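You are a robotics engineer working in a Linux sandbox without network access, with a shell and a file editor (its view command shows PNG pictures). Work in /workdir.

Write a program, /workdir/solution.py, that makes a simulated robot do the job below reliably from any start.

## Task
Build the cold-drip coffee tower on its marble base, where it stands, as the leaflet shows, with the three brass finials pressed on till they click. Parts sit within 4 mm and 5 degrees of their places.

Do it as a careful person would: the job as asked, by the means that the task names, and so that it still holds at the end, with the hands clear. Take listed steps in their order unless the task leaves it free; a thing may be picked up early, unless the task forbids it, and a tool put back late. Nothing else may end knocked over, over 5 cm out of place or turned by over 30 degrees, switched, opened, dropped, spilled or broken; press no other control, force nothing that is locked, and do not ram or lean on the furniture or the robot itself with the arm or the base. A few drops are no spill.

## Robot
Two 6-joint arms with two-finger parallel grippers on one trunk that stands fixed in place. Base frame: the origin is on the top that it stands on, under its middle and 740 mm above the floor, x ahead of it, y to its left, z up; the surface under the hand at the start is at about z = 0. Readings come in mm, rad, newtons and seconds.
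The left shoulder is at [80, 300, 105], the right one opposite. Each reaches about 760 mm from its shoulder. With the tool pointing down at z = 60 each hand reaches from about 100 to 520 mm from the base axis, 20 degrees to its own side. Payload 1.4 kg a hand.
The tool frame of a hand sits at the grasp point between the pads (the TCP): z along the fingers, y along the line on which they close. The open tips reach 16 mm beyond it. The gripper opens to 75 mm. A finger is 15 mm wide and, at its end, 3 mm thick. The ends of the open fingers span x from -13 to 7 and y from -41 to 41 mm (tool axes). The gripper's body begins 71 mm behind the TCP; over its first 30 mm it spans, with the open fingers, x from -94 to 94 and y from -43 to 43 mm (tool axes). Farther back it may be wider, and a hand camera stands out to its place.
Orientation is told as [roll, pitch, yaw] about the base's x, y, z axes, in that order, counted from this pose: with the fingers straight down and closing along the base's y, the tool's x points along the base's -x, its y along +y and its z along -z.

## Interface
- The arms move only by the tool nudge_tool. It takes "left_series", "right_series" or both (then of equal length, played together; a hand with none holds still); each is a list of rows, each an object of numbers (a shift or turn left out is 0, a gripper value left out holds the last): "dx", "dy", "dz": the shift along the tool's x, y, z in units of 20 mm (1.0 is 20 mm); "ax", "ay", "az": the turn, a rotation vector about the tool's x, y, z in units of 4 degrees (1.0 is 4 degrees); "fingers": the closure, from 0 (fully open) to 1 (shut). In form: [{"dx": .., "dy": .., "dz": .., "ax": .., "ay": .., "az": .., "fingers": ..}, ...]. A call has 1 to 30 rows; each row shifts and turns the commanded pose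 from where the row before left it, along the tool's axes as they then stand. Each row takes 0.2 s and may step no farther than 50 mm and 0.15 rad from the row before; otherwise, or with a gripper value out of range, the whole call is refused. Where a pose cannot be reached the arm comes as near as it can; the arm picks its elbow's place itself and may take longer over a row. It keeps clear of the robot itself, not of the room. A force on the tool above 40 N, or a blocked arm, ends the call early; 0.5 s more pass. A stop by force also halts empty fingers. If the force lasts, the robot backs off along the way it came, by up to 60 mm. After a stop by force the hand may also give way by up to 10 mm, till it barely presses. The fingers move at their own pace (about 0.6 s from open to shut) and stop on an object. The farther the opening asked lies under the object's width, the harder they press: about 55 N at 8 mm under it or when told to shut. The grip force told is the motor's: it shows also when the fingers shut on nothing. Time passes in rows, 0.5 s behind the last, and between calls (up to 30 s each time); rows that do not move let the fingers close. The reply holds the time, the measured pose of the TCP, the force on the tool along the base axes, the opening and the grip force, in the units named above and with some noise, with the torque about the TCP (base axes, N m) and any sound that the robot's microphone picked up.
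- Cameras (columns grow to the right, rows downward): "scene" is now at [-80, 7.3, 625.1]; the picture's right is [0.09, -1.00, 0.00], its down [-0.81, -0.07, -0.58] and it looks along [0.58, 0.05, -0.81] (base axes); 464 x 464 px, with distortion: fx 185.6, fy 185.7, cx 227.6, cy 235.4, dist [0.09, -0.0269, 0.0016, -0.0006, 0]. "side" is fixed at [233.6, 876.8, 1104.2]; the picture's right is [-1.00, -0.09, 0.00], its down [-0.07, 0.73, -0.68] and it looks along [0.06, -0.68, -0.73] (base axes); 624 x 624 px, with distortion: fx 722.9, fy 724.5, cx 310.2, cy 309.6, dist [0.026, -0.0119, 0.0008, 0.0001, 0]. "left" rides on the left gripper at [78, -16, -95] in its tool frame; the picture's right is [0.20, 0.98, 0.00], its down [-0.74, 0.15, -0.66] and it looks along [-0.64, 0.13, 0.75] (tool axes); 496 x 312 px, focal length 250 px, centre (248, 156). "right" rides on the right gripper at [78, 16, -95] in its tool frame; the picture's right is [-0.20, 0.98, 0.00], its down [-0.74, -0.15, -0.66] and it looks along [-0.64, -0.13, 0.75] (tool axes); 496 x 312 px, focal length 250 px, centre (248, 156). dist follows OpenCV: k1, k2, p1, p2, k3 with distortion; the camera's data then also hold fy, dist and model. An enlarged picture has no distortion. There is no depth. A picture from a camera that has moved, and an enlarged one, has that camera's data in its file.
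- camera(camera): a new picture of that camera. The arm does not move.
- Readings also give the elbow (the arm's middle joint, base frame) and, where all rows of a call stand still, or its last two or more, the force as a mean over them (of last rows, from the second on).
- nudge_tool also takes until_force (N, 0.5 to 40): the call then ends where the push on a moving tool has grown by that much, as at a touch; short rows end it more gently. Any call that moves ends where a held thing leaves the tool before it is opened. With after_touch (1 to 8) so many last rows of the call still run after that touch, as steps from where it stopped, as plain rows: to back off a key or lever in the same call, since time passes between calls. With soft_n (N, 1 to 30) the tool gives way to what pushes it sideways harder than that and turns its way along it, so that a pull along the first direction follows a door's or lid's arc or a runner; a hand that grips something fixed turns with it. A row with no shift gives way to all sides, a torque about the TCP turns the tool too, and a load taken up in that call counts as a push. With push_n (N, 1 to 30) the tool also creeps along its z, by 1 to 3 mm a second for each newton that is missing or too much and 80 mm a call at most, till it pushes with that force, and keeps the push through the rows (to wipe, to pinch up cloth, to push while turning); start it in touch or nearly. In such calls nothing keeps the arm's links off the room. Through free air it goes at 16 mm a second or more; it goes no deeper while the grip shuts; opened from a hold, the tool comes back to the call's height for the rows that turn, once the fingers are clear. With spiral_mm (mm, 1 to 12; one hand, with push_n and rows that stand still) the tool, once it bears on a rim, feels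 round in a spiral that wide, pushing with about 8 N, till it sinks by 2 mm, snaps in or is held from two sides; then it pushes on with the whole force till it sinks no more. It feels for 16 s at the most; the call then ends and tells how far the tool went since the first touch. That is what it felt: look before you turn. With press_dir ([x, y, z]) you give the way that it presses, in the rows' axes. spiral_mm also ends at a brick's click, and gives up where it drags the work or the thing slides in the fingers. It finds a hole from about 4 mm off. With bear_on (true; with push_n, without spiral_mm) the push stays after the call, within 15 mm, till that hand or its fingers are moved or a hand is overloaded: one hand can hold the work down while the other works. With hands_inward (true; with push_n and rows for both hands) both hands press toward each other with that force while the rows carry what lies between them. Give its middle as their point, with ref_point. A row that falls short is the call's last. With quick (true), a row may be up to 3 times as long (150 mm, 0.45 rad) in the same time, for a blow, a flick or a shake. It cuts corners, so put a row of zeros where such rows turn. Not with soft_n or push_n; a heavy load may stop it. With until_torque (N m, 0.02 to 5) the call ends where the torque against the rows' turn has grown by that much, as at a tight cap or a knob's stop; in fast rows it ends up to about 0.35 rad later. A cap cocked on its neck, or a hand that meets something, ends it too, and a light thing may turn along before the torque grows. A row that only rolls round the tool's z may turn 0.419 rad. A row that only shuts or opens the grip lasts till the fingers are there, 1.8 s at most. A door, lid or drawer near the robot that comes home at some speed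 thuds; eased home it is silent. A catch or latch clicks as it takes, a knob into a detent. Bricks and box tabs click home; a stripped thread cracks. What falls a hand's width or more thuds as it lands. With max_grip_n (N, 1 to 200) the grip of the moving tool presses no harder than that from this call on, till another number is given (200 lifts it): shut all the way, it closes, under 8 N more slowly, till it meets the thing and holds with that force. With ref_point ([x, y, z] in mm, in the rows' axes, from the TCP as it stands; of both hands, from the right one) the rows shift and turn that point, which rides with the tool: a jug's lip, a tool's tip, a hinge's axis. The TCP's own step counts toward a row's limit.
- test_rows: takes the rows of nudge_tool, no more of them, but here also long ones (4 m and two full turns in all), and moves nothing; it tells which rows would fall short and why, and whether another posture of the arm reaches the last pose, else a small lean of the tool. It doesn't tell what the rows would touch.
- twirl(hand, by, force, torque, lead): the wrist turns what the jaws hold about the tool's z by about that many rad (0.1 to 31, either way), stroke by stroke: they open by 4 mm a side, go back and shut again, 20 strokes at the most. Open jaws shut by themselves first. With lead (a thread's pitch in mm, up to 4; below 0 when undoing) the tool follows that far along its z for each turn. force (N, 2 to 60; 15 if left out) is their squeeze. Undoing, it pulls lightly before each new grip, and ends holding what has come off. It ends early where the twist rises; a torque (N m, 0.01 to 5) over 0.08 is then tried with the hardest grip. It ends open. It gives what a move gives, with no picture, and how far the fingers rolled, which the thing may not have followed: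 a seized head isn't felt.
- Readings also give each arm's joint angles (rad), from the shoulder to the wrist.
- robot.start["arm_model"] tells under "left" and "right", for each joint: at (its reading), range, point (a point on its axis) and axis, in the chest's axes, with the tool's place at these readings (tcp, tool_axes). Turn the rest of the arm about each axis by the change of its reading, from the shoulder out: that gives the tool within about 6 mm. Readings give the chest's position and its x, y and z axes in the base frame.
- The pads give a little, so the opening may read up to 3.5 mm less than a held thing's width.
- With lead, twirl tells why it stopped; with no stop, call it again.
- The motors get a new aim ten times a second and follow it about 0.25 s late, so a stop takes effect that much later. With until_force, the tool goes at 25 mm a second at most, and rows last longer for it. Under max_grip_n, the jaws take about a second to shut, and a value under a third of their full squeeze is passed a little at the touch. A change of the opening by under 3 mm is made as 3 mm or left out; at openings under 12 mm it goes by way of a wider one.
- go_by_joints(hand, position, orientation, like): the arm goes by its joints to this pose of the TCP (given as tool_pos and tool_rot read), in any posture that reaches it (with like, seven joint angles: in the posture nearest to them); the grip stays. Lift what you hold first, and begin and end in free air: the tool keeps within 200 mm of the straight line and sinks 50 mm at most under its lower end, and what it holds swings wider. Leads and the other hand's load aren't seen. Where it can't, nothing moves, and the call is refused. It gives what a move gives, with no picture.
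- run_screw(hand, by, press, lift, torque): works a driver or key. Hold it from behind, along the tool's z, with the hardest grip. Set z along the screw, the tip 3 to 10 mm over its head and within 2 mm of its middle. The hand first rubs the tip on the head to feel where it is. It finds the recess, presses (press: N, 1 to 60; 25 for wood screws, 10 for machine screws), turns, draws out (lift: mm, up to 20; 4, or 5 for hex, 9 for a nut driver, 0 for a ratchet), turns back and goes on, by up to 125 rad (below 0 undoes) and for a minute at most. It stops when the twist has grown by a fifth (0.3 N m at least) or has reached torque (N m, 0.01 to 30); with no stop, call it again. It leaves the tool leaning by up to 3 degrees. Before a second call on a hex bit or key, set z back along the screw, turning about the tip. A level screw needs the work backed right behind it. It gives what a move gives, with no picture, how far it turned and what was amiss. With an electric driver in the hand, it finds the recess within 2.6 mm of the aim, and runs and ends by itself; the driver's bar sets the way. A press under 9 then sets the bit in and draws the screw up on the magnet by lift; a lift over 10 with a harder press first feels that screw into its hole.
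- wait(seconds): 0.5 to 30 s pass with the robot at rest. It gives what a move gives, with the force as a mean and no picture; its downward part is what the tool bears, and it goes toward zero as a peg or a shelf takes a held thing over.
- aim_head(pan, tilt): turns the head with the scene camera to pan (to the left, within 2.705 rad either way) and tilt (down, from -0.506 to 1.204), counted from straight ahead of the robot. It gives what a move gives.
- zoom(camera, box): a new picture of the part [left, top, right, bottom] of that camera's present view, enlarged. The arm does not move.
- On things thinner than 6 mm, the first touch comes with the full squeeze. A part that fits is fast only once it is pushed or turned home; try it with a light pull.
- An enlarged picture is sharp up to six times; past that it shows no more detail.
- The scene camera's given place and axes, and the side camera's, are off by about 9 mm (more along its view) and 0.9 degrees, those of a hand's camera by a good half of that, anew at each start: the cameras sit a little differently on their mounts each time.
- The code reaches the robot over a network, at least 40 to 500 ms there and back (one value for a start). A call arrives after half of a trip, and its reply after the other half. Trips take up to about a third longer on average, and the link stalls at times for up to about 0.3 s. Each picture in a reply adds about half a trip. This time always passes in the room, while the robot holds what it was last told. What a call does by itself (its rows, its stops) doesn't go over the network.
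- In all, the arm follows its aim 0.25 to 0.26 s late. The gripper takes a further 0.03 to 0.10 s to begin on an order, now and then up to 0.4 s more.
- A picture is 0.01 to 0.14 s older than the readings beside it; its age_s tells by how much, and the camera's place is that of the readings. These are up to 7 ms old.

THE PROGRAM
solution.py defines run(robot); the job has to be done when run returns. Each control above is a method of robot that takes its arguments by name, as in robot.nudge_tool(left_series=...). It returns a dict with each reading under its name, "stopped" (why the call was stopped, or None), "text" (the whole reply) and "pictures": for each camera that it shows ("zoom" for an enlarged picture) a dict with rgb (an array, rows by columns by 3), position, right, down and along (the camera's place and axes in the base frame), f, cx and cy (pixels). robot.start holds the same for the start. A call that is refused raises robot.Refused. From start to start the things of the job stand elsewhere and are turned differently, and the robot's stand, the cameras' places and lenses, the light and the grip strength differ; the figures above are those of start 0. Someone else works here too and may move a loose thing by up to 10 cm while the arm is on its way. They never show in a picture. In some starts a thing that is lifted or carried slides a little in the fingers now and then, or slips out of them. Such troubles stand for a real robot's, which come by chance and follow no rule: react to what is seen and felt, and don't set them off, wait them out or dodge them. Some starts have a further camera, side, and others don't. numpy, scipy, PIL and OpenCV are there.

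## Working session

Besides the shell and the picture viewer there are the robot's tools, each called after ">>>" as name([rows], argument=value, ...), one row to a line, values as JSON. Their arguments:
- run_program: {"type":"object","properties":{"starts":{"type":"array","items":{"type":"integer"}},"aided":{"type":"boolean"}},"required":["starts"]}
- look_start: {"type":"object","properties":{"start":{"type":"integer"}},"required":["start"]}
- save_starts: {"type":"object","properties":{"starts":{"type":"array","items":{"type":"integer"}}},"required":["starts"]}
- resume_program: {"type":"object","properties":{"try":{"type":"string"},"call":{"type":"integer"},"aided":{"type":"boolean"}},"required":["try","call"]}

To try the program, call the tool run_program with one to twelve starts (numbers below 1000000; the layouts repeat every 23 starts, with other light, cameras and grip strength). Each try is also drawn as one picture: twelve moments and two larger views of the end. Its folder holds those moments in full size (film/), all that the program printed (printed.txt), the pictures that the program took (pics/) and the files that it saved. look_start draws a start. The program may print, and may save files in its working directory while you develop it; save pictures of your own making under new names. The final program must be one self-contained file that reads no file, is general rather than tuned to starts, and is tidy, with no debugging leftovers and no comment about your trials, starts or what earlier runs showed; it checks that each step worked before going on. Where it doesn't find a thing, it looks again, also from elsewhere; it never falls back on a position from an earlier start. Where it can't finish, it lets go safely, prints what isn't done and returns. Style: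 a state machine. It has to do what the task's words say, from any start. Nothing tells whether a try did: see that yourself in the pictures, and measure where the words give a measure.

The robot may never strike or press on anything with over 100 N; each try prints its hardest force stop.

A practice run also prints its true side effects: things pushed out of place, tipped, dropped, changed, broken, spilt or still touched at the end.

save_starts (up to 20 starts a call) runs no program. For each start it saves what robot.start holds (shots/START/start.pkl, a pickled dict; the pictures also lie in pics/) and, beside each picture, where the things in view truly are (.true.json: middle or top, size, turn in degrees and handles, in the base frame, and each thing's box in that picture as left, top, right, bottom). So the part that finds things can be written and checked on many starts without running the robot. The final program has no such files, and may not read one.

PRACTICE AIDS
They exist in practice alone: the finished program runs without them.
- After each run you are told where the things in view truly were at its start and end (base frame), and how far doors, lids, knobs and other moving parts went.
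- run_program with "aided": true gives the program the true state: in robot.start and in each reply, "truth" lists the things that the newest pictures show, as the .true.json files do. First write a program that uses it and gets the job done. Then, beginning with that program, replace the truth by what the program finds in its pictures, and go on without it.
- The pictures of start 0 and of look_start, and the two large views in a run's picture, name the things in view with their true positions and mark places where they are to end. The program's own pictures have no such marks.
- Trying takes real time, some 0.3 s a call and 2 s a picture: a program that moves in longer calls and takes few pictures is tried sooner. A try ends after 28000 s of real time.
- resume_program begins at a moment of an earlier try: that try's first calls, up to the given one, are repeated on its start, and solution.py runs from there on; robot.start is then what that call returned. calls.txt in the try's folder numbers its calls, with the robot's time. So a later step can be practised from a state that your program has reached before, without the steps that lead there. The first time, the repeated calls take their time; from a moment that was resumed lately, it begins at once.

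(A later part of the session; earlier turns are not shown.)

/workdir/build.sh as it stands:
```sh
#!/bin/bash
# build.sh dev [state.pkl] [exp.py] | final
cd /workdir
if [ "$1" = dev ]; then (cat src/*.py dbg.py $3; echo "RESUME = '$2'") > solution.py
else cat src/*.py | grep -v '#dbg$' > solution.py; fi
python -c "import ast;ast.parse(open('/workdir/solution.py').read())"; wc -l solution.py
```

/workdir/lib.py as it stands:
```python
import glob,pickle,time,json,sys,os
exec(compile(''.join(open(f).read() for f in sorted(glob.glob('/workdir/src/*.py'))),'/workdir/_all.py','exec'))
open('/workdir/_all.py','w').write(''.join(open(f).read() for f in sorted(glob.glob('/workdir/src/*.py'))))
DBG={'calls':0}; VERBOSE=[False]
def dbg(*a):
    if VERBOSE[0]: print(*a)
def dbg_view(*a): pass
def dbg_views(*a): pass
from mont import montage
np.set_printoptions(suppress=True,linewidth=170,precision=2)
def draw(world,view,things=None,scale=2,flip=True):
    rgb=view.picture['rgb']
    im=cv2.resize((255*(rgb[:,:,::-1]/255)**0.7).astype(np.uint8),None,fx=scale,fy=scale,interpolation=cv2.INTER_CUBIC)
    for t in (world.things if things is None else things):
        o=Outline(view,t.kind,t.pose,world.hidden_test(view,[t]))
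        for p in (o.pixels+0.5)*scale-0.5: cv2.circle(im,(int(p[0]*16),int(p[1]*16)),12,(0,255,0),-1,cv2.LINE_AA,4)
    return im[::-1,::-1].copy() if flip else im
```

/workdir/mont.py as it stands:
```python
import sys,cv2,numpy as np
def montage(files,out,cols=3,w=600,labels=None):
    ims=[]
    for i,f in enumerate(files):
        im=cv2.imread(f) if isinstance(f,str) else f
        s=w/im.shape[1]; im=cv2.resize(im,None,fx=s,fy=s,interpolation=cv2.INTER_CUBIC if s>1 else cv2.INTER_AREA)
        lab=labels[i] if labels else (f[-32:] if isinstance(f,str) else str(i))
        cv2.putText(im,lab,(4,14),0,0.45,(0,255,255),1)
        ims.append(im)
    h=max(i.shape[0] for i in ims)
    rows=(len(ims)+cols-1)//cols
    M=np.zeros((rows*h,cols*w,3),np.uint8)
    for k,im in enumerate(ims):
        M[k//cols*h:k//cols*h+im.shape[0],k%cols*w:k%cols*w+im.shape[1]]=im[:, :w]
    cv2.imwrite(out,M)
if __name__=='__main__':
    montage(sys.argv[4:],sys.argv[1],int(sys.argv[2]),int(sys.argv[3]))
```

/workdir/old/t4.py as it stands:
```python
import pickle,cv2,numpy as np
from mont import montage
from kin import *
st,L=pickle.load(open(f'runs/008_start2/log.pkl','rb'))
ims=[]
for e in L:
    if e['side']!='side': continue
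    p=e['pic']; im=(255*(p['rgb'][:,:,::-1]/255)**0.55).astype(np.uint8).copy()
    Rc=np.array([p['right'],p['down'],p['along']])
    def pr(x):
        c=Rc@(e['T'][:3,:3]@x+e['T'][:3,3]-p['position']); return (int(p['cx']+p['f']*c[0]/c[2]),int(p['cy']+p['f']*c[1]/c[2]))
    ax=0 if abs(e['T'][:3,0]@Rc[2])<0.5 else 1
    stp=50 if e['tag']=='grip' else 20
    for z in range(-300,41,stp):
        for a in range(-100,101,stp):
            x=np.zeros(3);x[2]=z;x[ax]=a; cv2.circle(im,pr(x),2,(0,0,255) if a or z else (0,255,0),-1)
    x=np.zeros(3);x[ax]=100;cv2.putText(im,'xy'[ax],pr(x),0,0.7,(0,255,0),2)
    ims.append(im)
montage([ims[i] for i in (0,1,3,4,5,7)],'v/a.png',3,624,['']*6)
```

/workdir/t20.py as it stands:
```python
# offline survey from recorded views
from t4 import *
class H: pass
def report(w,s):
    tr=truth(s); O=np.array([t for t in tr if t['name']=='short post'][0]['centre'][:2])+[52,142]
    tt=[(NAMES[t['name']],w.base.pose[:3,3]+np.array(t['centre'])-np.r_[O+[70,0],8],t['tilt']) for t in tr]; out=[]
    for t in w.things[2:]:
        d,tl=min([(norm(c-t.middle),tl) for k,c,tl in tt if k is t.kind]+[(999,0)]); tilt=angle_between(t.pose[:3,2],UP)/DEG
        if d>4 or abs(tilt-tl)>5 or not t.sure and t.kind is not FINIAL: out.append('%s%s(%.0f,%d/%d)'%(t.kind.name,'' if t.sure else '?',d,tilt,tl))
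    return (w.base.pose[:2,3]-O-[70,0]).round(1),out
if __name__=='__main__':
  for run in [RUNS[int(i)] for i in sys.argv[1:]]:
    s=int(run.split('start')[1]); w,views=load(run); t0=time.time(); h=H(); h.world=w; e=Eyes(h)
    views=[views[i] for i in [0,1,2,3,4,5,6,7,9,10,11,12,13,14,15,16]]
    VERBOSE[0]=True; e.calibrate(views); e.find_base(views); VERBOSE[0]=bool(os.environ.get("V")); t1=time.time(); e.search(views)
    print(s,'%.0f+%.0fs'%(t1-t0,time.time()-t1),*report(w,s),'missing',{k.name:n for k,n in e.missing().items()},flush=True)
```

```bash
cd /workdir && cp -r src old/src_6 && grep -n "RUNS" t4.py | head -3; time V=1 python t20.py 0 2>&1 | grep -v "^   v\|RELOCK" | cut -c1-170 | tail -40
```

```text
15:RUNS=['runs/010_start4']+sorted(glob.glob('runs/011_*'))
18:  for run in RUNS:
   base? [388.  96.   8.] [np.float64(0.79), np.float64(0.83), np.float64(0.75), np.float64(0.83), np.float64(0.78)]
   base [386.18 105.57   7.85] spin 0 [30.61 33.45]
   trial shelf [26, 26, 20, 20, 20, 0] colour 0.50 (array([ 318., -168.,   25.]), array([0., 0., 1.]))
   trial shelf [17, 13, 13, 13, 13, 0] colour 0.33 (array([315., 377.,  25.]), array([ 0.01, -0.  ,  1.  ]))
   trial shelf [6, 5, 5, 5, 5, 0] colour 0.17 (array([ 441., -194.,    5.]), array([ 0.03, -0.05,  1.  ]))
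   trial shelf [4, 4, 4, 4, 0] colour 0.15 (array([439., -96.,  20.]), array([0.02, 0.02, 1.  ]))
   trial shelf [4, 3, 3, 0] colour 0.15 (array([ 443., -146.,    9.]), array([-0.04,  0.03,  1.  ]))
   trial water tank [24, 24, 24, 13, 0] colour 0.52 (array([466., -55.,  67.]), array([-0.  ,  0.01,  1.  ]))
   trial brew cup [23, 22, 21, 21, 21, 0] colour 0.44 (array([464., 362.,  58.]), array([ 0., -0.,  1.]))
   trial long post [23, 22, 16, 12, 11, 0] colour 0.66 (array([372., 248.,  79.]), array([ 0., -0.,  1.]))
   trial long post [27, 19, 11, 9, 9, 0] colour 0.63 (array([264., 247.,  79.]), array([ 0.01, -0.  ,  1.  ]))
   trial long post [20, 18, 9, 8, 7, 0] colour 0.52 (array([330., 239.,  79.]), array([ 0.18, -0.12,  0.98]))
   trial short post [30, 22, 18, 15, 10, 0] colour 0.74 (array([373., -37.,  71.]), array([0.01, 0.  , 1.  ]))
   trial short post [27, 19, 11, 9, 7, 0] colour 0.69 (array([265., -37.,  72.]), array([0., 0., 1.]))
   trial short post [28, 21, 13, 11, 7, 0] colour 0.67 (array([319., -37.,  71.]), array([0.01, 0.  , 1.  ]))
   trial carafe [21, 17, 16, 15, 14, 0] colour 0.27 (array([464., 267.,  54.]), array([ 0.03, -0.01,  1.  ]))
   holder lid 0
   holder lid 0
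   trial lid [25, 25, 25, 25, 25, 0] colour 0.66 (array([ 488., -138.,   22.]), array([-0.02,  0.01,  1.  ]))
   trial filter disc [0] colour 0.42 False
   trial filter disc [7, 7, 7, 5, 4, 0] colour 0.44 (array([433., 447.,  22.]), array([-0.89, -0.14, -0.43]))
   trial filter disc [0] colour 0.28 False
   trial filter disc [0] colour 0.31 False
   holder drip screen 0
   holder drip screen 0
   trial drip screen [16, 16, 16, 16, 16, 0] colour 0.39 (array([ 466., -235.,   18.]), array([ 0.02, -0.01,  1.  ]))
   trial drip screen [7, 6, 0] colour 0.28 (array([462., -93.,  25.]), array([0.15, 0.39, 0.91]))
   trial drip screen [8, 8, 8, 7, 6, 0] colour 0.27 (array([ 83., 220.,  14.]), array([-0.19,  0.12, -0.97]))
   trial drip screen [12, 10, 9, 8, 8, 0] colour 0.27 (array([ 458., -237.,   23.]), array([-0.14,  0.08,  0.99]))
   trial finial [14, 14, 14, 8, 8, 0] colour 0.75 (array([208., -99.,  12.]), array([-0.84, -0.51,  0.19]))
   trial finial [16, 16, 16, 16, 10, 0] colour 0.72 (array([189., 119.,  12.]), array([-0.58,  0.8 ,  0.16]))
   trial finial [10, 10, 10, 10, 9, 0] colour 0.56 (array([212., 274.,  13.]), array([0.99, 0.07, 0.07]))
   trial finial [16, 16, 16, 13, 12, 0] colour 0.47 (array([208., -99.,  12.]), array([-0.85, -0.52,  0.13]))
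   trial finial [12, 11, 10, 9, 9, 0] colour 0.40 (array([213., 274.,  12.]), array([0.98, 0.05, 0.17]))
   trial finial [12, 12, 12, 11, 10, 0] colour 0.28 (array([190., 117.,  12.]), array([ 0.6 , -0.74, -0.3 ]))
4 8+49s [6.7 4.5] ['shelf?(2,0/0)', 'drip screen?(4,3/0)', 'finial?(220,82/84)'] missing {'filter disc': 1}
real	0m57.943s
user	1m7.607s
sys	0m0.364s
```

```bash
cd /workdir && ./build.sh dev && tail -2 solution.py
```

```text
2354 solution.py
        dbg(traceback.format_exc()); print(traceback.format_exc()[-300:])
RESUME = ''
```

>>> run_program(starts=[46,59,67,48,56,57,60,62,63,65,68,64])

```text
start 46: the program ran to its end; ended at 1481 s after 812 calls; force stops 0; side effects: none; picture: runs/020_start46/film.png
truly, at the start (base frame, mm): long post middle [308.0, 192.0, 79.0], turned -90.0 degrees; short post middle [308.0, -92.0, 71.0], turned -90.0 degrees; long post middle [362.0, 192.0, 79.0], turned -90.0 degrees; short post middle [362.0, -92.0, 71.0], turned -90.0 degrees; long post middle [416.0, 192.0, 79.0], turned -90.0 degrees; short post middle [416.0, -92.0, 71.0], turned -90.0 degrees; round shelf middle [360.0, 322.0, 25.0], turned -90.0 degrees; round shelf middle [360.0, -222.0, 25.0], turned -90.0 degrees; carafe middle [508.0, 210.0, 54.0], turned -90.0 degrees; brew cup middle [508.0, 305.0, 59.0], turned -90.0 degrees; water tank middle [508.0, -110.0, 68.0], turned -90.0 degrees; filter disc middle [494.0, 381.0, 32.0], turned -47.0 degrees; drip screen middle [508.0, -288.0, 19.0], turned -90.0 degrees; tank lid middle [632.0, -222.0, 17.0], turned 76.0 degrees; brass finial middle [237.0, 236.0, 11.0], turned 116.0 degrees; brass finial middle [242.0, 112.0, 11.0], turned 6.0 degrees
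truly, at the end (base frame, mm): long post middle [492.0, 50.0, 99.0], turned -90.0 degrees; short post middle [492.0, 50.0, 221.0], turned -75.0 degrees; long post middle [399.0, -3.0, 99.0], turned -121.0 degrees; short post middle [399.0, 104.0, 221.0], turned -74.0 degrees; long post middle [399.0, 104.0, 99.0], turned -106.0 degrees; short post middle [399.0, -3.0, 221.0], turned -61.0 degrees; round shelf middle [430.0, 50.0, 153.0], turned -90.0 degrees; round shelf middle [430.0, 50.0, 268.0], turned -90.0 degrees; carafe middle [430.0, 49.0, 74.0], turned -74.0 degrees; brew cup middle [431.0, 50.0, 171.0], turned -120.0 degrees; water tank middle [431.0, 51.0, 295.0], turned -59.0 degrees; filter disc middle [432.0, 49.0, 186.0], turned -91.0 degrees; drip screen middle [432.0, 51.0, 222.0], turned 15.0 degrees; tank lid middle [431.0, 51.0, 359.0], turned 138.0 degrees; brass finial middle [492.0, 50.0, 286.0], turned 118.0 degrees; brass finial middle [399.0, 104.0, 286.0], turned -165.0 degrees
finial 2: the left arm has no free way
finial 2: the left arm has no free way
finial 2: the left arm has no free way
lid: the left arm has no free way
The tower is built.

start 59: the program ran to its end; ended at 1360 s after 819 calls; force stops 0; side effects: none; picture: runs/020_start59/film.png
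truly, at the start (base frame, mm): long post middle [308.0, 192.0, 79.0], turned -90.0 degrees; short post middle [308.0, -92.0, 71.0], turned -90.0 degrees; long post middle [362.0, 192.0, 79.0], turned -90.0 degrees; short post middle [362.0, -92.0, 71.0], turned -90.0 degrees; long post middle [416.0, 192.0, 79.0], turned -90.0 degrees; short post middle [416.0, -92.0, 71.0], turned -90.0 degrees; round shelf middle [360.0, 322.0, 25.0], turned -90.0 degrees; round shelf middle [360.0, -222.0, 25.0], turned -90.0 degrees; carafe middle [508.0, 210.0, 54.0], turned -90.0 degrees; brew cup middle [508.0, 305.0, 59.0], turned -90.0 degrees; water tank middle [508.0, -110.0, 68.0], turned -90.0 degrees; filter disc middle [498.0, 412.0, 32.0], turned 72.0 degrees; drip screen middle [508.0, -288.0, 19.0], turned -90.0 degrees; tank lid middle [627.0, -211.0, 17.0], turned 12.0 degrees; brass finial middle [223.0, 226.0, 11.0], turned -63.0 degrees; brass finial middle [241.0, 167.0, 11.0], turned -21.0 degrees
truly, at the end (base frame, mm): long post middle [492.0, 50.0, 99.0], turned -104.0 degrees; long post middle [399.0, -3.0, 99.0], turned -90.0 degrees; short post middle [399.0, 104.0, 221.0], turned -74.0 degrees; long post middle [399.0, 104.0, 99.0], turned -107.0 degrees; short post middle [399.0, -3.0, 221.0], turned -59.0 degrees; round shelf middle [430.0, 50.0, 153.0], turned -90.0 degrees; round shelf middle [429.0, 50.0, 268.0], turned -90.0 degrees; carafe middle [431.0, 49.0, 74.0], turned -75.0 degrees; brew cup middle [431.0, 50.0, 171.0], turned -115.0 degrees; water tank middle [430.0, 51.0, 295.0], turned -59.0 degrees; filter disc middle [429.0, 50.0, 186.0], turned 27.0 degrees; drip screen middle [430.0, 50.0, 222.0], turned 15.0 degrees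; tank lid middle [431.0, 50.0, 359.0], turned 12.0 degrees; brass finial middle [399.0, -3.0, 286.0], turned -115.0 degrees; brass finial middle [399.0, 104.0, 286.0], turned -152.0 degrees; brass finial middle [492.0, 50.0, 286.0], turned 115.0 degrees
The tower is built.

start 67: the program ran to its end; ended at 1481 s after 865 calls; force stops 0; side effects: none; picture: runs/020_start67/film.png
truly, at the start (base frame, mm): long post middle [258.0, 242.0, 79.0], turned -90.0 degrees; short post middle [258.0, -42.0, 71.0], turned -90.0 degrees; long post middle [324.0, 234.0, 79.0], turned -89.0 degrees; short post middle [312.0, -42.0, 71.0], turned -90.0 degrees; long post middle [366.0, 242.0, 79.0], turned -90.0 degrees; short post middle [366.0, -42.0, 71.0], turned -90.0 degrees; round shelf middle [310.0, 372.0, 25.0], turned -90.0 degrees; round shelf middle [310.0, -172.0, 25.0], turned -90.0 degrees; carafe middle [458.0, 260.0, 54.0], turned -90.0 degrees; brew cup middle [511.0, 394.0, 45.0], turned -155.0 degrees; water tank middle [458.0, -60.0, 68.0], turned -90.0 degrees; filter disc middle [498.0, 486.0, 29.0], turned -147.0 degrees; drip screen middle [458.0, -238.0, 19.0], turned -90.0 degrees; tank lid middle [457.0, -149.0, 25.0], turned -90.0 degrees; brass finial middle [200.0, 225.0, 11.0], turned 30.0 degrees; brass finial middle [240.0, 124.0, 19.0], turned -41.0 degrees
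truly, at the end (base frame, mm): long post middle [349.0, 47.0, 99.0], turned -134.0 degrees; short post middle [441.0, 102.0, 221.0], turned -75.0 degrees; long post middle [441.0, 102.0, 99.0], turned -118.0 degrees; short post middle [348.0, 154.0, 221.0], turned -90.0 degrees; long post middle [348.0, 154.0, 99.0], turned -107.0 degrees; short post middle [349.0, 47.0, 221.0], turned -60.0 degrees; round shelf middle [379.0, 101.0, 268.0], turned -89.0 degrees; round shelf middle [379.0, 100.0, 153.0], turned -89.0 degrees; carafe middle [380.0, 99.0, 74.0], turned -60.0 degrees; brew cup middle [380.0, 100.0, 171.0], turned 172.0 degrees; water tank middle [379.0, 101.0, 295.0], turned -59.0 degrees; filter disc middle [381.0, 99.0, 186.0], turned 164.0 degrees; drip screen middle [379.0, 99.0, 222.0], turned 15.0 degrees; tank lid middle [379.0, 101.0, 359.0], turned -121.0 degrees; brass finial middle [349.0, 47.0, 286.0], turned -154.0 degrees; brass finial middle [441.0, 102.0, 286.0], turned 130.0 degrees
filter disc: the part is not where it was
finial 2: the left hand was stopped
finial 3: the left hand was stopped
finial 3: the left arm was stopped on its way
lid: the left arm has no free way
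lid: the left arm has no free way
The tower is built.

start 48: the program ran to its end; ended at 1324 s after 827 calls; force stops 0; side effects: none; picture: runs/020_start48/film.png
truly, at the start (base frame, mm): long post middle [308.0, 142.0, 79.0], turned -90.0 degrees; short post middle [308.0, -142.0, 71.0], turned -90.0 degrees; long post middle [362.0, 142.0, 79.0], turned -90.0 degrees; short post middle [362.0, -142.0, 71.0], turned -90.0 degrees; long post middle [416.0, 142.0, 79.0], turned -90.0 degrees; short post middle [416.0, -142.0, 71.0], turned -90.0 degrees; round shelf middle [360.0, 272.0, 25.0], turned -90.0 degrees; round shelf middle [360.0, -272.0, 25.0], turned -90.0 degrees; carafe middle [508.0, 160.0, 54.0], turned -90.0 degrees; brew cup middle [508.0, 255.0, 59.0], turned -90.0 degrees; water tank middle [508.0, -160.0, 68.0], turned -90.0 degrees; filter disc middle [501.0, 368.0, 32.0], turned -177.0 degrees; drip screen middle [508.0, -338.0, 19.0], turned -90.0 degrees; tank lid middle [546.0, -244.0, 25.0], turned 28.0 degrees; brass finial middle [206.0, 136.0, 11.0], turned -160.0 degrees; brass finial middle [231.0, 50.0, 11.0], turned -172.0 degrees
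truly, at the end (base frame, mm): long post middle [492.0, 0.0, 99.0], turned -105.0 degrees; short post middle [492.0, 0.0, 221.0], turned -74.0 degrees; long post middle [399.0, -54.0, 99.0], turned -90.0 degrees; short post middle [399.0, 53.0, 221.0], turned -82.0 degrees; long post middle [399.0, 54.0, 99.0], turned -105.0 degrees; short post middle [399.0, -54.0, 221.0], turned -59.0 degrees; round shelf middle [430.0, -1.0, 153.0], turned -90.0 degrees; round shelf middle [429.0, 0.0, 268.0], turned -90.0 degrees; carafe middle [429.0, 0.0, 74.0], turned -61.0 degrees; brew cup middle [430.0, -1.0, 171.0], turned -120.0 degrees; water tank middle [429.0, 0.0, 295.0], turned -56.0 degrees; filter disc middle [429.0, -1.0, 186.0], turned 138.0 degrees; drip screen middle [430.0, 0.0, 222.0], turned 16.0 degrees; tank lid middle [429.0, 1.0, 359.0], turned 85.0 degrees; brass finial middle [492.0, 0.0, 286.0], turned 105.0 degrees; brass finial middle [399.0, -54.0, 286.0], turned -97.0 degrees
finial 2: the left arm was stopped on its way
finial 2: the part has slipped out of the fingers
The tower is built.

start 56: the program ran to its end; ended at 1472 s after 863 calls; force stops 0; side effects: none; picture: runs/020_start56/film.png
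truly, at the start (base frame, mm): long post middle [308.0, 142.0, 79.0], turned -90.0 degrees; short post middle [308.0, -142.0, 71.0], turned -90.0 degrees; long post middle [362.0, 142.0, 79.0], turned -90.0 degrees; short post middle [362.0, -142.0, 71.0], turned -90.0 degrees; long post middle [416.0, 142.0, 79.0], turned -90.0 degrees; short post middle [416.0, -142.0, 71.0], turned -90.0 degrees; round shelf middle [360.0, 272.0, 25.0], turned -90.0 degrees; round shelf middle [360.0, -272.0, 25.0], turned -90.0 degrees; carafe middle [508.0, 160.0, 54.0], turned -90.0 degrees; brew cup middle [508.0, 255.0, 59.0], turned -90.0 degrees; water tank middle [508.0, -160.0, 68.0], turned -90.0 degrees; filter disc middle [532.0, 368.0, 32.0], turned -125.0 degrees; drip screen middle [538.0, -336.0, 19.0], turned 93.0 degrees; tank lid middle [508.0, -249.0, 25.0], turned -90.0 degrees; brass finial middle [236.0, 12.0, 11.0], turned 68.0 degrees; brass finial middle [192.0, 167.0, 11.0], turned 60.0 degrees
truly, at the end (base frame, mm): long post middle [492.0, 0.0, 99.0], turned -90.0 degrees; short post middle [492.0, 0.0, 221.0], turned -75.0 degrees; long post middle [399.0, -54.0, 99.0], turned -89.0 degrees; short post middle [399.0, 54.0, 221.0], turned -105.0 degrees; long post middle [399.0, 54.0, 99.0], turned -106.0 degrees; short post middle [398.0, -54.0, 221.0], turned -61.0 degrees; round shelf middle [430.0, 0.0, 153.0], turned -90.0 degrees; round shelf middle [430.0, -1.0, 268.0], turned -90.0 degrees; carafe middle [429.0, -1.0, 74.0], turned -61.0 degrees; brew cup middle [431.0, 0.0, 171.0], turned -139.0 degrees; water tank middle [431.0, 0.0, 295.0], turned -61.0 degrees; drip screen middle [431.0, 1.0, 222.0], turned -178.0 degrees; tank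 lid middle [430.0, 0.0, 359.0], turned -16.0 degrees; brass finial middle [399.0, 54.0, 286.0], turned 103.0 degrees; brass finial middle [492.0, 0.0, 286.0], turned 102.0 degrees; brass finial middle [398.0, -54.0, 286.0], turned 152.0 degrees
The tower is built.

start 57: the program ran to its end; ended at 1327 s after 822 calls; force stops 0; side effects: none; picture: runs/020_start57/film.png
truly, at the start (base frame, mm): long post middle [308.0, 142.0, 79.0], turned -90.0 degrees; short post middle [308.0, -142.0, 71.0], turned -90.0 degrees; long post middle [362.0, 142.0, 79.0], turned -90.0 degrees; short post middle [362.0, -142.0, 71.0], turned -90.0 degrees; long post middle [416.0, 142.0, 79.0], turned -90.0 degrees; short post middle [416.0, -142.0, 71.0], turned -90.0 degrees; round shelf middle [360.0, 272.0, 25.0], turned -90.0 degrees; round shelf middle [360.0, -272.0, 25.0], turned -90.0 degrees; carafe middle [508.0, 160.0, 54.0], turned -90.0 degrees; brew cup middle [508.0, 255.0, 59.0], turned -90.0 degrees; water tank middle [508.0, -160.0, 68.0], turned -90.0 degrees; filter disc middle [483.0, 357.0, 32.0], turned -6.0 degrees; drip screen middle [518.0, -329.0, 19.0], turned 171.0 degrees; tank lid middle [638.0, -249.0, 17.0], turned 84.0 degrees; brass finial middle [234.0, -21.0, 11.0], turned -87.0 degrees; brass finial middle [230.0, 159.0, 11.0], turned -72.0 degrees
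truly, at the end (base frame, mm): long post middle [492.0, 0.0, 99.0], turned -90.0 degrees; short post middle [492.0, 0.0, 221.0], turned -56.0 degrees; long post middle [399.0, -53.0, 99.0], turned -148.0 degrees; short post middle [399.0, 54.0, 221.0], turned -90.0 degrees; long post middle [399.0, 54.0, 99.0], turned -120.0 degrees; short post middle [399.0, -53.0, 221.0], turned -59.0 degrees; round shelf middle [429.0, 0.0, 268.0], turned -90.0 degrees; round shelf middle [430.0, 0.0, 153.0], turned -90.0 degrees; carafe middle [430.0, -2.0, 74.0], turned -61.0 degrees; brew cup middle [430.0, -1.0, 171.0], turned -133.0 degrees; water tank middle [430.0, 1.0, 295.0], turned -74.0 degrees; filter disc middle [430.0, -2.0, 186.0], turned -36.0 degrees; drip screen middle [429.0, -1.0, 222.0], turned -114.0 degrees; tank lid middle [429.0, 0.0, 359.0], turned 114.0 degrees; brass finial middle [492.0, 0.0, 286.0], turned -102.0 degrees; brass finial middle [399.0, -53.0, 286.0], turned -119.0 degrees
water tank: the right arm was stopped on its way
water tank: the part has slipped out of the fingers
The tower is built.

start 60: the program ran to its end; ended at 1547 s after 814 calls; force stops 0; side effects: none; picture: runs/020_start60/film.png
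truly, at the start (base frame, mm): long post middle [308.0, 142.0, 79.0], turned -90.0 degrees; short post middle [308.0, -142.0, 71.0], turned -90.0 degrees; long post middle [362.0, 142.0, 79.0], turned -90.0 degrees; short post middle [362.0, -142.0, 71.0], turned -90.0 degrees; long post middle [416.0, 142.0, 79.0], turned -90.0 degrees; short post middle [416.0, -142.0, 71.0], turned -90.0 degrees; round shelf middle [360.0, 272.0, 25.0], turned -90.0 degrees; round shelf middle [360.0, -272.0, 25.0], turned -90.0 degrees; carafe middle [508.0, 160.0, 54.0], turned -90.0 degrees; brew cup middle [508.0, 255.0, 59.0], turned -90.0 degrees; water tank middle [508.0, -160.0, 68.0], turned -90.0 degrees; filter disc middle [508.0, 338.0, 32.0], turned -90.0 degrees; drip screen middle [499.0, -298.0, 19.0], turned 0.0 degrees; tank lid middle [628.0, -233.0, 17.0], turned -88.0 degrees; brass finial middle [252.0, 62.0, 11.0], turned -59.0 degrees; brass finial middle [230.0, 219.0, 11.0], turned -157.0 degrees
truly, at the end (base frame, mm): long post middle [492.0, 0.0, 99.0], turned -92.0 degrees; short post middle [492.0, 1.0, 221.0], turned -75.0 degrees; long post middle [399.0, -53.0, 99.0], turned -91.0 degrees; short post middle [399.0, 54.0, 221.0], turned -74.0 degrees; long post middle [399.0, 54.0, 99.0], turned -124.0 degrees; short post middle [399.0, -53.0, 221.0], turned -75.0 degrees; round shelf middle [430.0, 1.0, 268.0], turned -90.0 degrees; round shelf middle [430.0, 0.0, 153.0], turned -90.0 degrees; carafe middle [430.0, -2.0, 74.0], turned -60.0 degrees; brew cup middle [430.0, 0.0, 171.0], turned -134.0 degrees; water tank middle [430.0, 1.0, 295.0], turned -57.0 degrees; drip screen middle [430.0, 0.0, 222.0], turned 44.0 degrees; tank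 lid middle [431.0, 1.0, 359.0], turned -74.0 degrees; brass finial middle [399.0, -53.0, 286.0], turned -104.0 degrees; brass finial middle [399.0, 54.0, 286.0], turned 106.0 degrees; brass finial middle [492.0, 1.0, 286.0], turned -106.0 degrees
The tower is built.

start 62: the program ran to its end; ended at 1305 s after 796 calls; force stops 0; side effects: none; picture: runs/020_start62/film.png
truly, at the start (base frame, mm): long post middle [308.0, 142.0, 79.0], turned -90.0 degrees; short post middle [308.0, -142.0, 71.0], turned -90.0 degrees; long post middle [362.0, 142.0, 79.0], turned -90.0 degrees; short post middle [362.0, -142.0, 71.0], turned -90.0 degrees; long post middle [416.0, 142.0, 79.0], turned -90.0 degrees; short post middle [416.0, -142.0, 71.0], turned -90.0 degrees; round shelf middle [360.0, 272.0, 25.0], turned -90.0 degrees; round shelf middle [360.0, -272.0, 25.0], turned -90.0 degrees; carafe middle [508.0, 160.0, 54.0], turned -90.0 degrees; brew cup middle [508.0, 255.0, 59.0], turned -90.0 degrees; water tank middle [508.0, -160.0, 68.0], turned -90.0 degrees; filter disc middle [554.0, 328.0, 32.0], turned -116.0 degrees; drip screen middle [508.0, -338.0, 19.0], turned -90.0 degrees; tank lid middle [550.0, -252.0, 25.0], turned 125.0 degrees; brass finial middle [242.0, 118.0, 11.0], turned 113.0 degrees; brass finial middle [241.0, 44.0, 11.0], turned -4.0 degrees
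truly, at the end (base frame, mm): long post middle [492.0, 0.0, 99.0], turned -88.0 degrees; short post middle [492.0, 0.0, 221.0], turned -78.0 degrees; long post middle [399.0, -54.0, 99.0], turned -89.0 degrees; short post middle [399.0, 53.0, 221.0], turned -91.0 degrees; long post middle [399.0, 54.0, 99.0], turned -119.0 degrees; short post middle [399.0, -54.0, 221.0], turned -76.0 degrees; round shelf middle [430.0, 0.0, 153.0], turned -90.0 degrees; round shelf middle [430.0, 0.0, 268.0], turned -90.0 degrees; carafe middle [431.0, 1.0, 74.0], turned -61.0 degrees; water tank middle [431.0, 0.0, 295.0], turned -69.0 degrees; filter disc middle [429.0, 0.0, 186.0], turned -161.0 degrees; drip screen middle [430.0, 1.0, 222.0], turned 15.0 degrees; tank lid middle [430.0, 0.0, 359.0], turned -176.0 degrees; brass finial middle [399.0, 53.0, 286.0], turned 92.0 degrees; brass finial middle [399.0, -54.0, 286.0], turned -103.0 degrees; brass finial middle [492.0, 0.0, 286.0], turned -94.0 degrees
The tower is built.

start 63: the program ran to its end; ended at 1351 s after 837 calls; force stops 0; side effects: none; picture: runs/020_start63/film.png
truly, at the start (base frame, mm): long post middle [308.0, 142.0, 79.0], turned -90.0 degrees; short post middle [308.0, -142.0, 71.0], turned -90.0 degrees; long post middle [362.0, 142.0, 79.0], turned -90.0 degrees; short post middle [362.0, -142.0, 71.0], turned -90.0 degrees; long post middle [416.0, 142.0, 79.0], turned -90.0 degrees; short post middle [416.0, -142.0, 71.0], turned -90.0 degrees; round shelf middle [360.0, 272.0, 25.0], turned -90.0 degrees; round shelf middle [360.0, -272.0, 25.0], turned -90.0 degrees; carafe middle [508.0, 160.0, 54.0], turned -90.0 degrees; brew cup middle [508.0, 255.0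, 59.0], turned -90.0 degrees; water tank middle [508.0, -160.0, 68.0], turned -90.0 degrees; filter disc middle [489.0, 363.0, 32.0], turned -155.0 degrees; drip screen middle [508.0, -338.0, 19.0], turned -90.0 degrees; tank lid middle [604.0, -275.0, 17.0], turned 81.0 degrees; brass finial middle [270.0, 140.0, 11.0], turned 162.0 degrees; brass finial middle [240.0, 61.0, 11.0], turned 9.0 degrees
truly, at the end (base frame, mm): long post middle [492.0, 0.0, 99.0], turned -89.0 degrees; short post middle [492.0, 0.0, 221.0], turned -78.0 degrees; long post middle [399.0, -53.0, 99.0], turned -88.0 degrees; short post middle [399.0, 54.0, 221.0], turned -104.0 degrees; long post middle [399.0, 54.0, 99.0], turned -104.0 degrees; short post middle [399.0, -53.0, 221.0], turned -62.0 degrees; round shelf middle [430.0, 0.0, 153.0], turned -90.0 degrees; round shelf middle [430.0, 0.0, 268.0], turned -90.0 degrees; carafe middle [431.0, -1.0, 74.0], turned -61.0 degrees; brew cup middle [431.0, -1.0, 171.0], turned -140.0 degrees; water tank middle [431.0, 1.0, 295.0], turned -64.0 degrees; filter disc middle [430.0, -1.0, 186.0], turned 160.0 degrees; drip screen middle [430.0, -2.0, 222.0], turned 15.0 degrees; tank lid middle [430.0, 0.0, 359.0], turned 126.0 degrees; brass finial middle [399.0, 54.0, 286.0], turned 98.0 degrees; brass finial middle [493.0, 0.0, 286.0], turned 103.0 degrees
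short post 1: what is to bear the part is not as it was
The tower is built.

start 65: the program ran to its end; ended at 1233 s after 775 calls; force stops 0; side effects: none; picture: runs/020_start65/film.png
truly, at the start (base frame, mm): long post middle [308.0, 142.0, 79.0], turned -90.0 degrees; short post middle [308.0, -142.0, 71.0], turned -90.0 degrees; long post middle [362.0, 142.0, 79.0], turned -90.0 degrees; short post middle [362.0, -142.0, 71.0], turned -90.0 degrees; long post middle [416.0, 142.0, 79.0], turned -90.0 degrees; short post middle [416.0, -142.0, 71.0], turned -90.0 degrees; round shelf middle [360.0, 272.0, 25.0], turned -90.0 degrees; round shelf middle [360.0, -272.0, 25.0], turned -90.0 degrees; carafe middle [508.0, 160.0, 54.0], turned -90.0 degrees; brew cup middle [508.0, 255.0, 59.0], turned -90.0 degrees; water tank middle [508.0, -160.0, 68.0], turned -90.0 degrees; filter disc middle [485.0, 379.0, 30.0], turned 81.0 degrees; drip screen middle [508.0, -338.0, 19.0], turned -90.0 degrees; tank lid middle [538.0, -241.0, 25.0], turned 64.0 degrees; brass finial middle [224.0, 158.0, 11.0], turned -40.0 degrees; brass finial middle [227.0, 81.0, 11.0], turned 64.0 degrees
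truly, at the end (base frame, mm): long post middle [492.0, 0.0, 99.0], turned -89.0 degrees; short post middle [491.0, 0.0, 221.0], turned -76.0 degrees; long post middle [399.0, -53.0, 99.0], turned -89.0 degrees; short post middle [400.0, 54.0, 221.0], turned -88.0 degrees; long post middle [399.0, 54.0, 99.0], turned -120.0 degrees; short post middle [399.0, -53.0, 221.0], turned -60.0 degrees; round shelf middle [430.0, 0.0, 153.0], turned -90.0 degrees; round shelf middle [430.0, 1.0, 268.0], turned -90.0 degrees; carafe middle [429.0, -1.0, 74.0], turned -61.0 degrees; brew cup middle [431.0, 0.0, 171.0], turned -127.0 degrees; water tank middle [431.0, 1.0, 295.0], turned -65.0 degrees; tank lid middle [430.0, 1.0, 359.0], turned 123.0 degrees; brass finial middle [399.0, -53.0, 286.0], turned -117.0 degrees; brass finial middle [492.0, 0.0, 286.0], turned 103.0 degrees; brass finial middle [400.0, 54.0, 286.0], turned -168.0 degrees; marble base middle [430.0, 0.0, 24.0], turned -90.0 degrees
The tower is built.

start 68: the program ran to its end; ended at 1728 s after 966 calls; force stops 0; side effects: none; picture: runs/020_start68/film.png
truly, at the start (base frame, mm): long post middle [308.0, 192.0, 79.0], turned -90.0 degrees; short post middle [308.0, -92.0, 71.0], turned -90.0 degrees; long post middle [362.0, 192.0, 79.0], turned -90.0 degrees; short post middle [362.0, -92.0, 71.0], turned -90.0 degrees; long post middle [416.0, 192.0, 79.0], turned -90.0 degrees; short post middle [416.0, -92.0, 71.0], turned -90.0 degrees; round shelf middle [360.0, 322.0, 25.0], turned -90.0 degrees; round shelf middle [360.0, -222.0, 25.0], turned -90.0 degrees; carafe middle [508.0, 210.0, 54.0], turned -90.0 degrees; brew cup middle [508.0, 305.0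, 59.0], turned -90.0 degrees; water tank middle [508.0, -110.0, 68.0], turned -90.0 degrees; filter disc middle [540.0, 430.0, 30.0], turned -83.0 degrees; drip screen middle [508.0, -288.0, 19.0], turned -90.0 degrees; tank lid middle [508.0, -199.0, 25.0], turned -90.0 degrees; brass finial middle [205.0, 183.0, 11.0], turned -178.0 degrees; brass finial middle [251.0, 152.0, 11.0], turned -70.0 degrees
truly, at the end (base frame, mm): long post middle [492.0, 50.0, 99.0], turned -103.0 degrees; short post middle [492.0, 50.0, 221.0], turned -75.0 degrees; long post middle [399.0, -4.0, 99.0], turned -88.0 degrees; short post middle [399.0, 103.0, 221.0], turned -76.0 degrees; long post middle [399.0, 103.0, 99.0], turned -117.0 degrees; short post middle [399.0, -3.0, 221.0], turned -64.0 degrees; round shelf middle [430.0, 50.0, 153.0], turned -90.0 degrees; round shelf middle [431.0, 50.0, 268.0], turned -90.0 degrees; carafe middle [431.0, 49.0, 74.0], turned -61.0 degrees; brew cup middle [431.0, 50.0, 171.0], turned -121.0 degrees; water tank middle [430.0, 51.0, 295.0], turned -57.0 degrees; filter disc middle [429.0, 51.0, 186.0], turned -129.0 degrees; drip screen middle [430.0, 50.0, 222.0], turned 15.0 degrees; tank lid middle [429.0, 51.0, 359.0], turned -75.0 degrees; brass finial middle [492.0, 50.0, 286.0], turned 112.0 degrees; brass finial middle [399.0, -3.0, 286.0], turned -105.0 degrees
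long post 2: the part does not go into its place
upper shelf: the left arm was stopped on its way
upper shelf: the part has slipped out of the fingers
upper shelf: the part does not go into its place
The tower is built.

start 64: the program ran to its end; ended at 1939 s after 948 calls; force stops 0; side effects: none; picture: runs/020_start64/film.png
truly, at the start (base frame, mm): long post middle [258.0, 242.0, 79.0], turned -90.0 degrees; short post middle [258.0, -42.0, 71.0], turned -90.0 degrees; long post middle [324.0, 234.0, 79.0], turned -89.0 degrees; short post middle [312.0, -42.0, 71.0], turned -90.0 degrees; long post middle [366.0, 242.0, 79.0], turned -90.0 degrees; short post middle [366.0, -42.0, 71.0], turned -90.0 degrees; round shelf middle [310.0, 372.0, 25.0], turned -90.0 degrees; round shelf middle [310.0, -172.0, 25.0], turned -90.0 degrees; carafe middle [458.0, 260.0, 54.0], turned -90.0 degrees; brew cup middle [458.0, 355.0, 59.0], turned -90.0 degrees; water tank middle [458.0, -60.0, 68.0], turned -90.0 degrees; filter disc middle [472.0, 456.0, 32.0], turned -124.0 degrees; drip screen middle [456.0, -182.0, 19.0], turned -178.0 degrees; tank lid middle [580.0, -151.0, 17.0], turned 132.0 degrees; brass finial middle [180.0, 208.0, 11.0], turned -153.0 degrees; brass finial middle [185.0, 168.0, 11.0], turned 17.0 degrees
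truly, at the end (base frame, mm): long post middle [349.0, 46.0, 99.0], turned -151.0 degrees; short post middle [442.0, 100.0, 221.0], turned -75.0 degrees; long post middle [442.0, 100.0, 99.0], turned -103.0 degrees; short post middle [350.0, 153.0, 221.0], turned -75.0 degrees; long post middle [349.0, 153.0, 99.0], turned -105.0 degrees; short post middle [349.0, 46.0, 221.0], turned -59.0 degrees; round shelf middle [380.0, 100.0, 153.0], turned -90.0 degrees; round shelf middle [380.0, 100.0, 268.0], turned -90.0 degrees; carafe middle [381.0, 100.0, 74.0], turned -90.0 degrees; brew cup middle [381.0, 100.0, 171.0], turned -134.0 degrees; water tank middle [381.0, 100.0, 295.0], turned -61.0 degrees; filter disc middle [381.0, 101.0, 186.0], turned -170.0 degrees; drip screen middle [381.0, 101.0, 222.0], turned -133.0 degrees; tank lid middle [381.0, 100.0, 359.0], turned 116.0 degrees; brass finial middle [349.0, 153.0, 286.0], turned 80.0 degrees; brass finial middle [349.0, 46.0, 286.0], turned -27.0 degrees
upper shelf: the left hand was stopped
upper shelf: the part has slipped out of the fingers
finial 1: the left arm has no free way
finial 1: the left arm has no free way
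finial 1: the left arm was stopped on its way
finial 1: the part has slipped out of the fingers
The tower is built.
```

```bash
cd /workdir; for s in 46 67 48 57 63 68 64; do echo "== $s"; grep -n -B3 "SETBACK" runs/020_start$s/log.txt | cut -c1-260 | grep -v "^--" | grep -v "steer\|  v[0-9]"; done | head -90
```

```text
== 46
613-[CHOOSE] t=1080 cpu=192 call=604
614-finial 2 left cost 2.2 slant 55 from [245. 114.  13.] [-0.99 -0.08  0.14] rest False
615-[REACH] t=1080 cpu=193 call=604
616:SETBACK finial 2 the left arm has no free way
618-[CHOOSE] t=1087 cpu=209 call=605
619-finial 2 left cost 2.7 slant 110 from [ 242. -166.   13.] [-0.34 -0.93  0.09] rest False
620-[REACH] t=1087 cpu=210 call=605
621:SETBACK finial 2 the left arm has no free way
623-[CHOOSE] t=1087 cpu=225 call=605
624-finial 2 left cost 2.9 slant 65 from [245. 114.  13.] [-0.99 -0.08  0.14] rest False
625-[REACH] t=1087 cpu=225 call=605
626:SETBACK finial 2 the left arm has no free way
798-[CHOOSE] t=1404 cpu=265 call=773
799-lid left cost 2.0 slant 65 from [ 511. -111.   60.] [-0.01 -0.    1.  ] rest False
800-[REACH] t=1404 cpu=265 call=773
801:SETBACK lid the left arm has no free way
== 67
348-filter disc left cost 1.2 slant 30 from [495. 488.  29.] [-0.01  0.25  0.97] rest False
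349-[REACH] t=666 cpu=150 call=379
351:SETBACK filter disc the part is not where it was
660-   !! None {'left hand out of reach, approached as far as the arm can': "row 2 (row 2: the arm would meet the robot's body; short by 4.0 mm and 0.0 rad)"} ["left hand out of reach, approached as far as the arm can: row 2 (row 2: the arm would meet the robo
661:SETBACK finial 2 the left hand was stopped
715-   !! None {'left hand out of reach, approached as far as the arm can': "row 1 (row 1: the arm would meet the robot's body; short by 6.0 mm and 0.0 rad)"} ["left hand out of reach, approached as far as the arm can: row 1 (row 1: the arm would meet the robo
716:SETBACK finial 3 the left hand was stopped
719-finial 3 left cost 3.0 slant 50 from [196. 227.  13.] [-0.86 -0.49  0.12] rest False
720-[REACH] t=1268 cpu=241 call=744
721-   !! None {'left hand out of reach, approached as far as the arm can': "row 1 (row 1: the arm would meet the robot's body; short by 4.0 mm and 0.07 rad)"} ["left hand out of reach, approached as far as the arm can: row 1 (row 1: the arm would meet the rob
722:SETBACK finial 3 the left arm was stopped on its way
809-[CHOOSE] t=1383 cpu=253 call=825
810-lid left cost 2.9 slant 50 from [ 457. -150.   23.] [0.   0.01 1.  ] rest False
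811-[REACH] t=1383 cpu=253 call=825
812:SETBACK lid the left arm has no free way
814-[CHOOSE] t=1390 cpu=268 call=827
815-lid left cost 3.6 slant 50 from [ 457. -150.   23.] [0.   0.01 1.  ] rest False
816-[REACH] t=1390 cpu=268 call=827
817:SETBACK lid the left arm has no free way
== 48
648-   in hand [-0.3 -0.1 -0.7] [ 0.1 -0.  -0.7] gap 21.1
649-[CARRY] t=1025 cpu=205 call=639
650-   !! stopped in row 6 (left hand): the held thing left the tool; the commanded pose is now the measured one {} []
651:SETBACK finial 2 the left arm was stopped on its way
== 57
737-   in hand [ 1.4  0.4 -2.4] [-0.1  0.6  0.2] gap 55.4
738-[CARRY] t=1170 cpu=226 call=726
739-   !! stopped in row 5 (right hand): the held thing left the tool; the commanded pose is now the measured one {} []
740:SETBACK water tank the right arm was stopped on its way
== 63
457-   offset [ 3.6 -3.7 30.2] [-1.4 -1.6  0. ] F [-1.48  0.42  1.71] doubt 0.58
458:SETBACK short post 1 what is to bear the part is not as it was
== 68
271-   push 3 reads [-2.5  1.  10.3] [ 0.2  0.4 -0. ] F [-1.  -0.2  1.3]
272-   push 4.5 reads [-3.5  1.6 10.1] [ 0.5  0.8 -0.1] F [0.4 0.7 3.6]
273-   push 6 reads [-4.   2.1 10. ] [0.6 0.7 0.4] F [0.8 0.  4.6]
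274:SETBACK long post 2 the part does not go into its place
615-   in hand [1.3 1.5 0.7] [ 0.1 -0.   0. ] gap 54.3
616-[CARRY] t=1132 cpu=202 call=630
617-   !! stopped in row 10 (left hand): the held thing left the tool; the commanded pose is now the measured one {} []
618:SETBACK upper shelf the left arm was stopped on its way
662-   push 3 reads [-1.1 -0.5 20.8] [0.4 0.6 0.1] F [-0.1  0.3  0.6]
663-   push 4.5 reads [-0.2 -1.3 20.2] [0.4 0.8 0.1] F [ 1.1 -0.5  2.7]
664-   push 6 reads [ 0.1 -1.  20. ] [0.6 0.8 0.2] F [-0.1 -0.5  3.9]
665:SETBACK upper shelf the part does not go into its place
== 64
573-   !! stopped in row 3 (left hand): the held thing left the tool; the commanded pose is now the measured one {} []
574:SETBACK upper shelf the left hand was stopped
639-   in hand [-0.2  0.2  0.3] [-0.3  1.2  0.3] gap 20.8
640-[CARRY] t=1373 cpu=208 call=674
641:SETBACK finial 1 the left arm has no free way
642-[RECOVER] t=1373 cpu=221 call=674
644-[CARRY] t=1392 cpu=221 call=678
645:SETBACK finial 1 the left arm has no free way
648-[CARRY] t=1409 cpu=233 call=682
649-   !! stopped in row 21 (left hand): the held thing left the tool; the commanded pose is now the measured one {'heard': 'thud'} ['heard: thud']
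650:SETBACK finial 1 the left arm was stopped on its way
```

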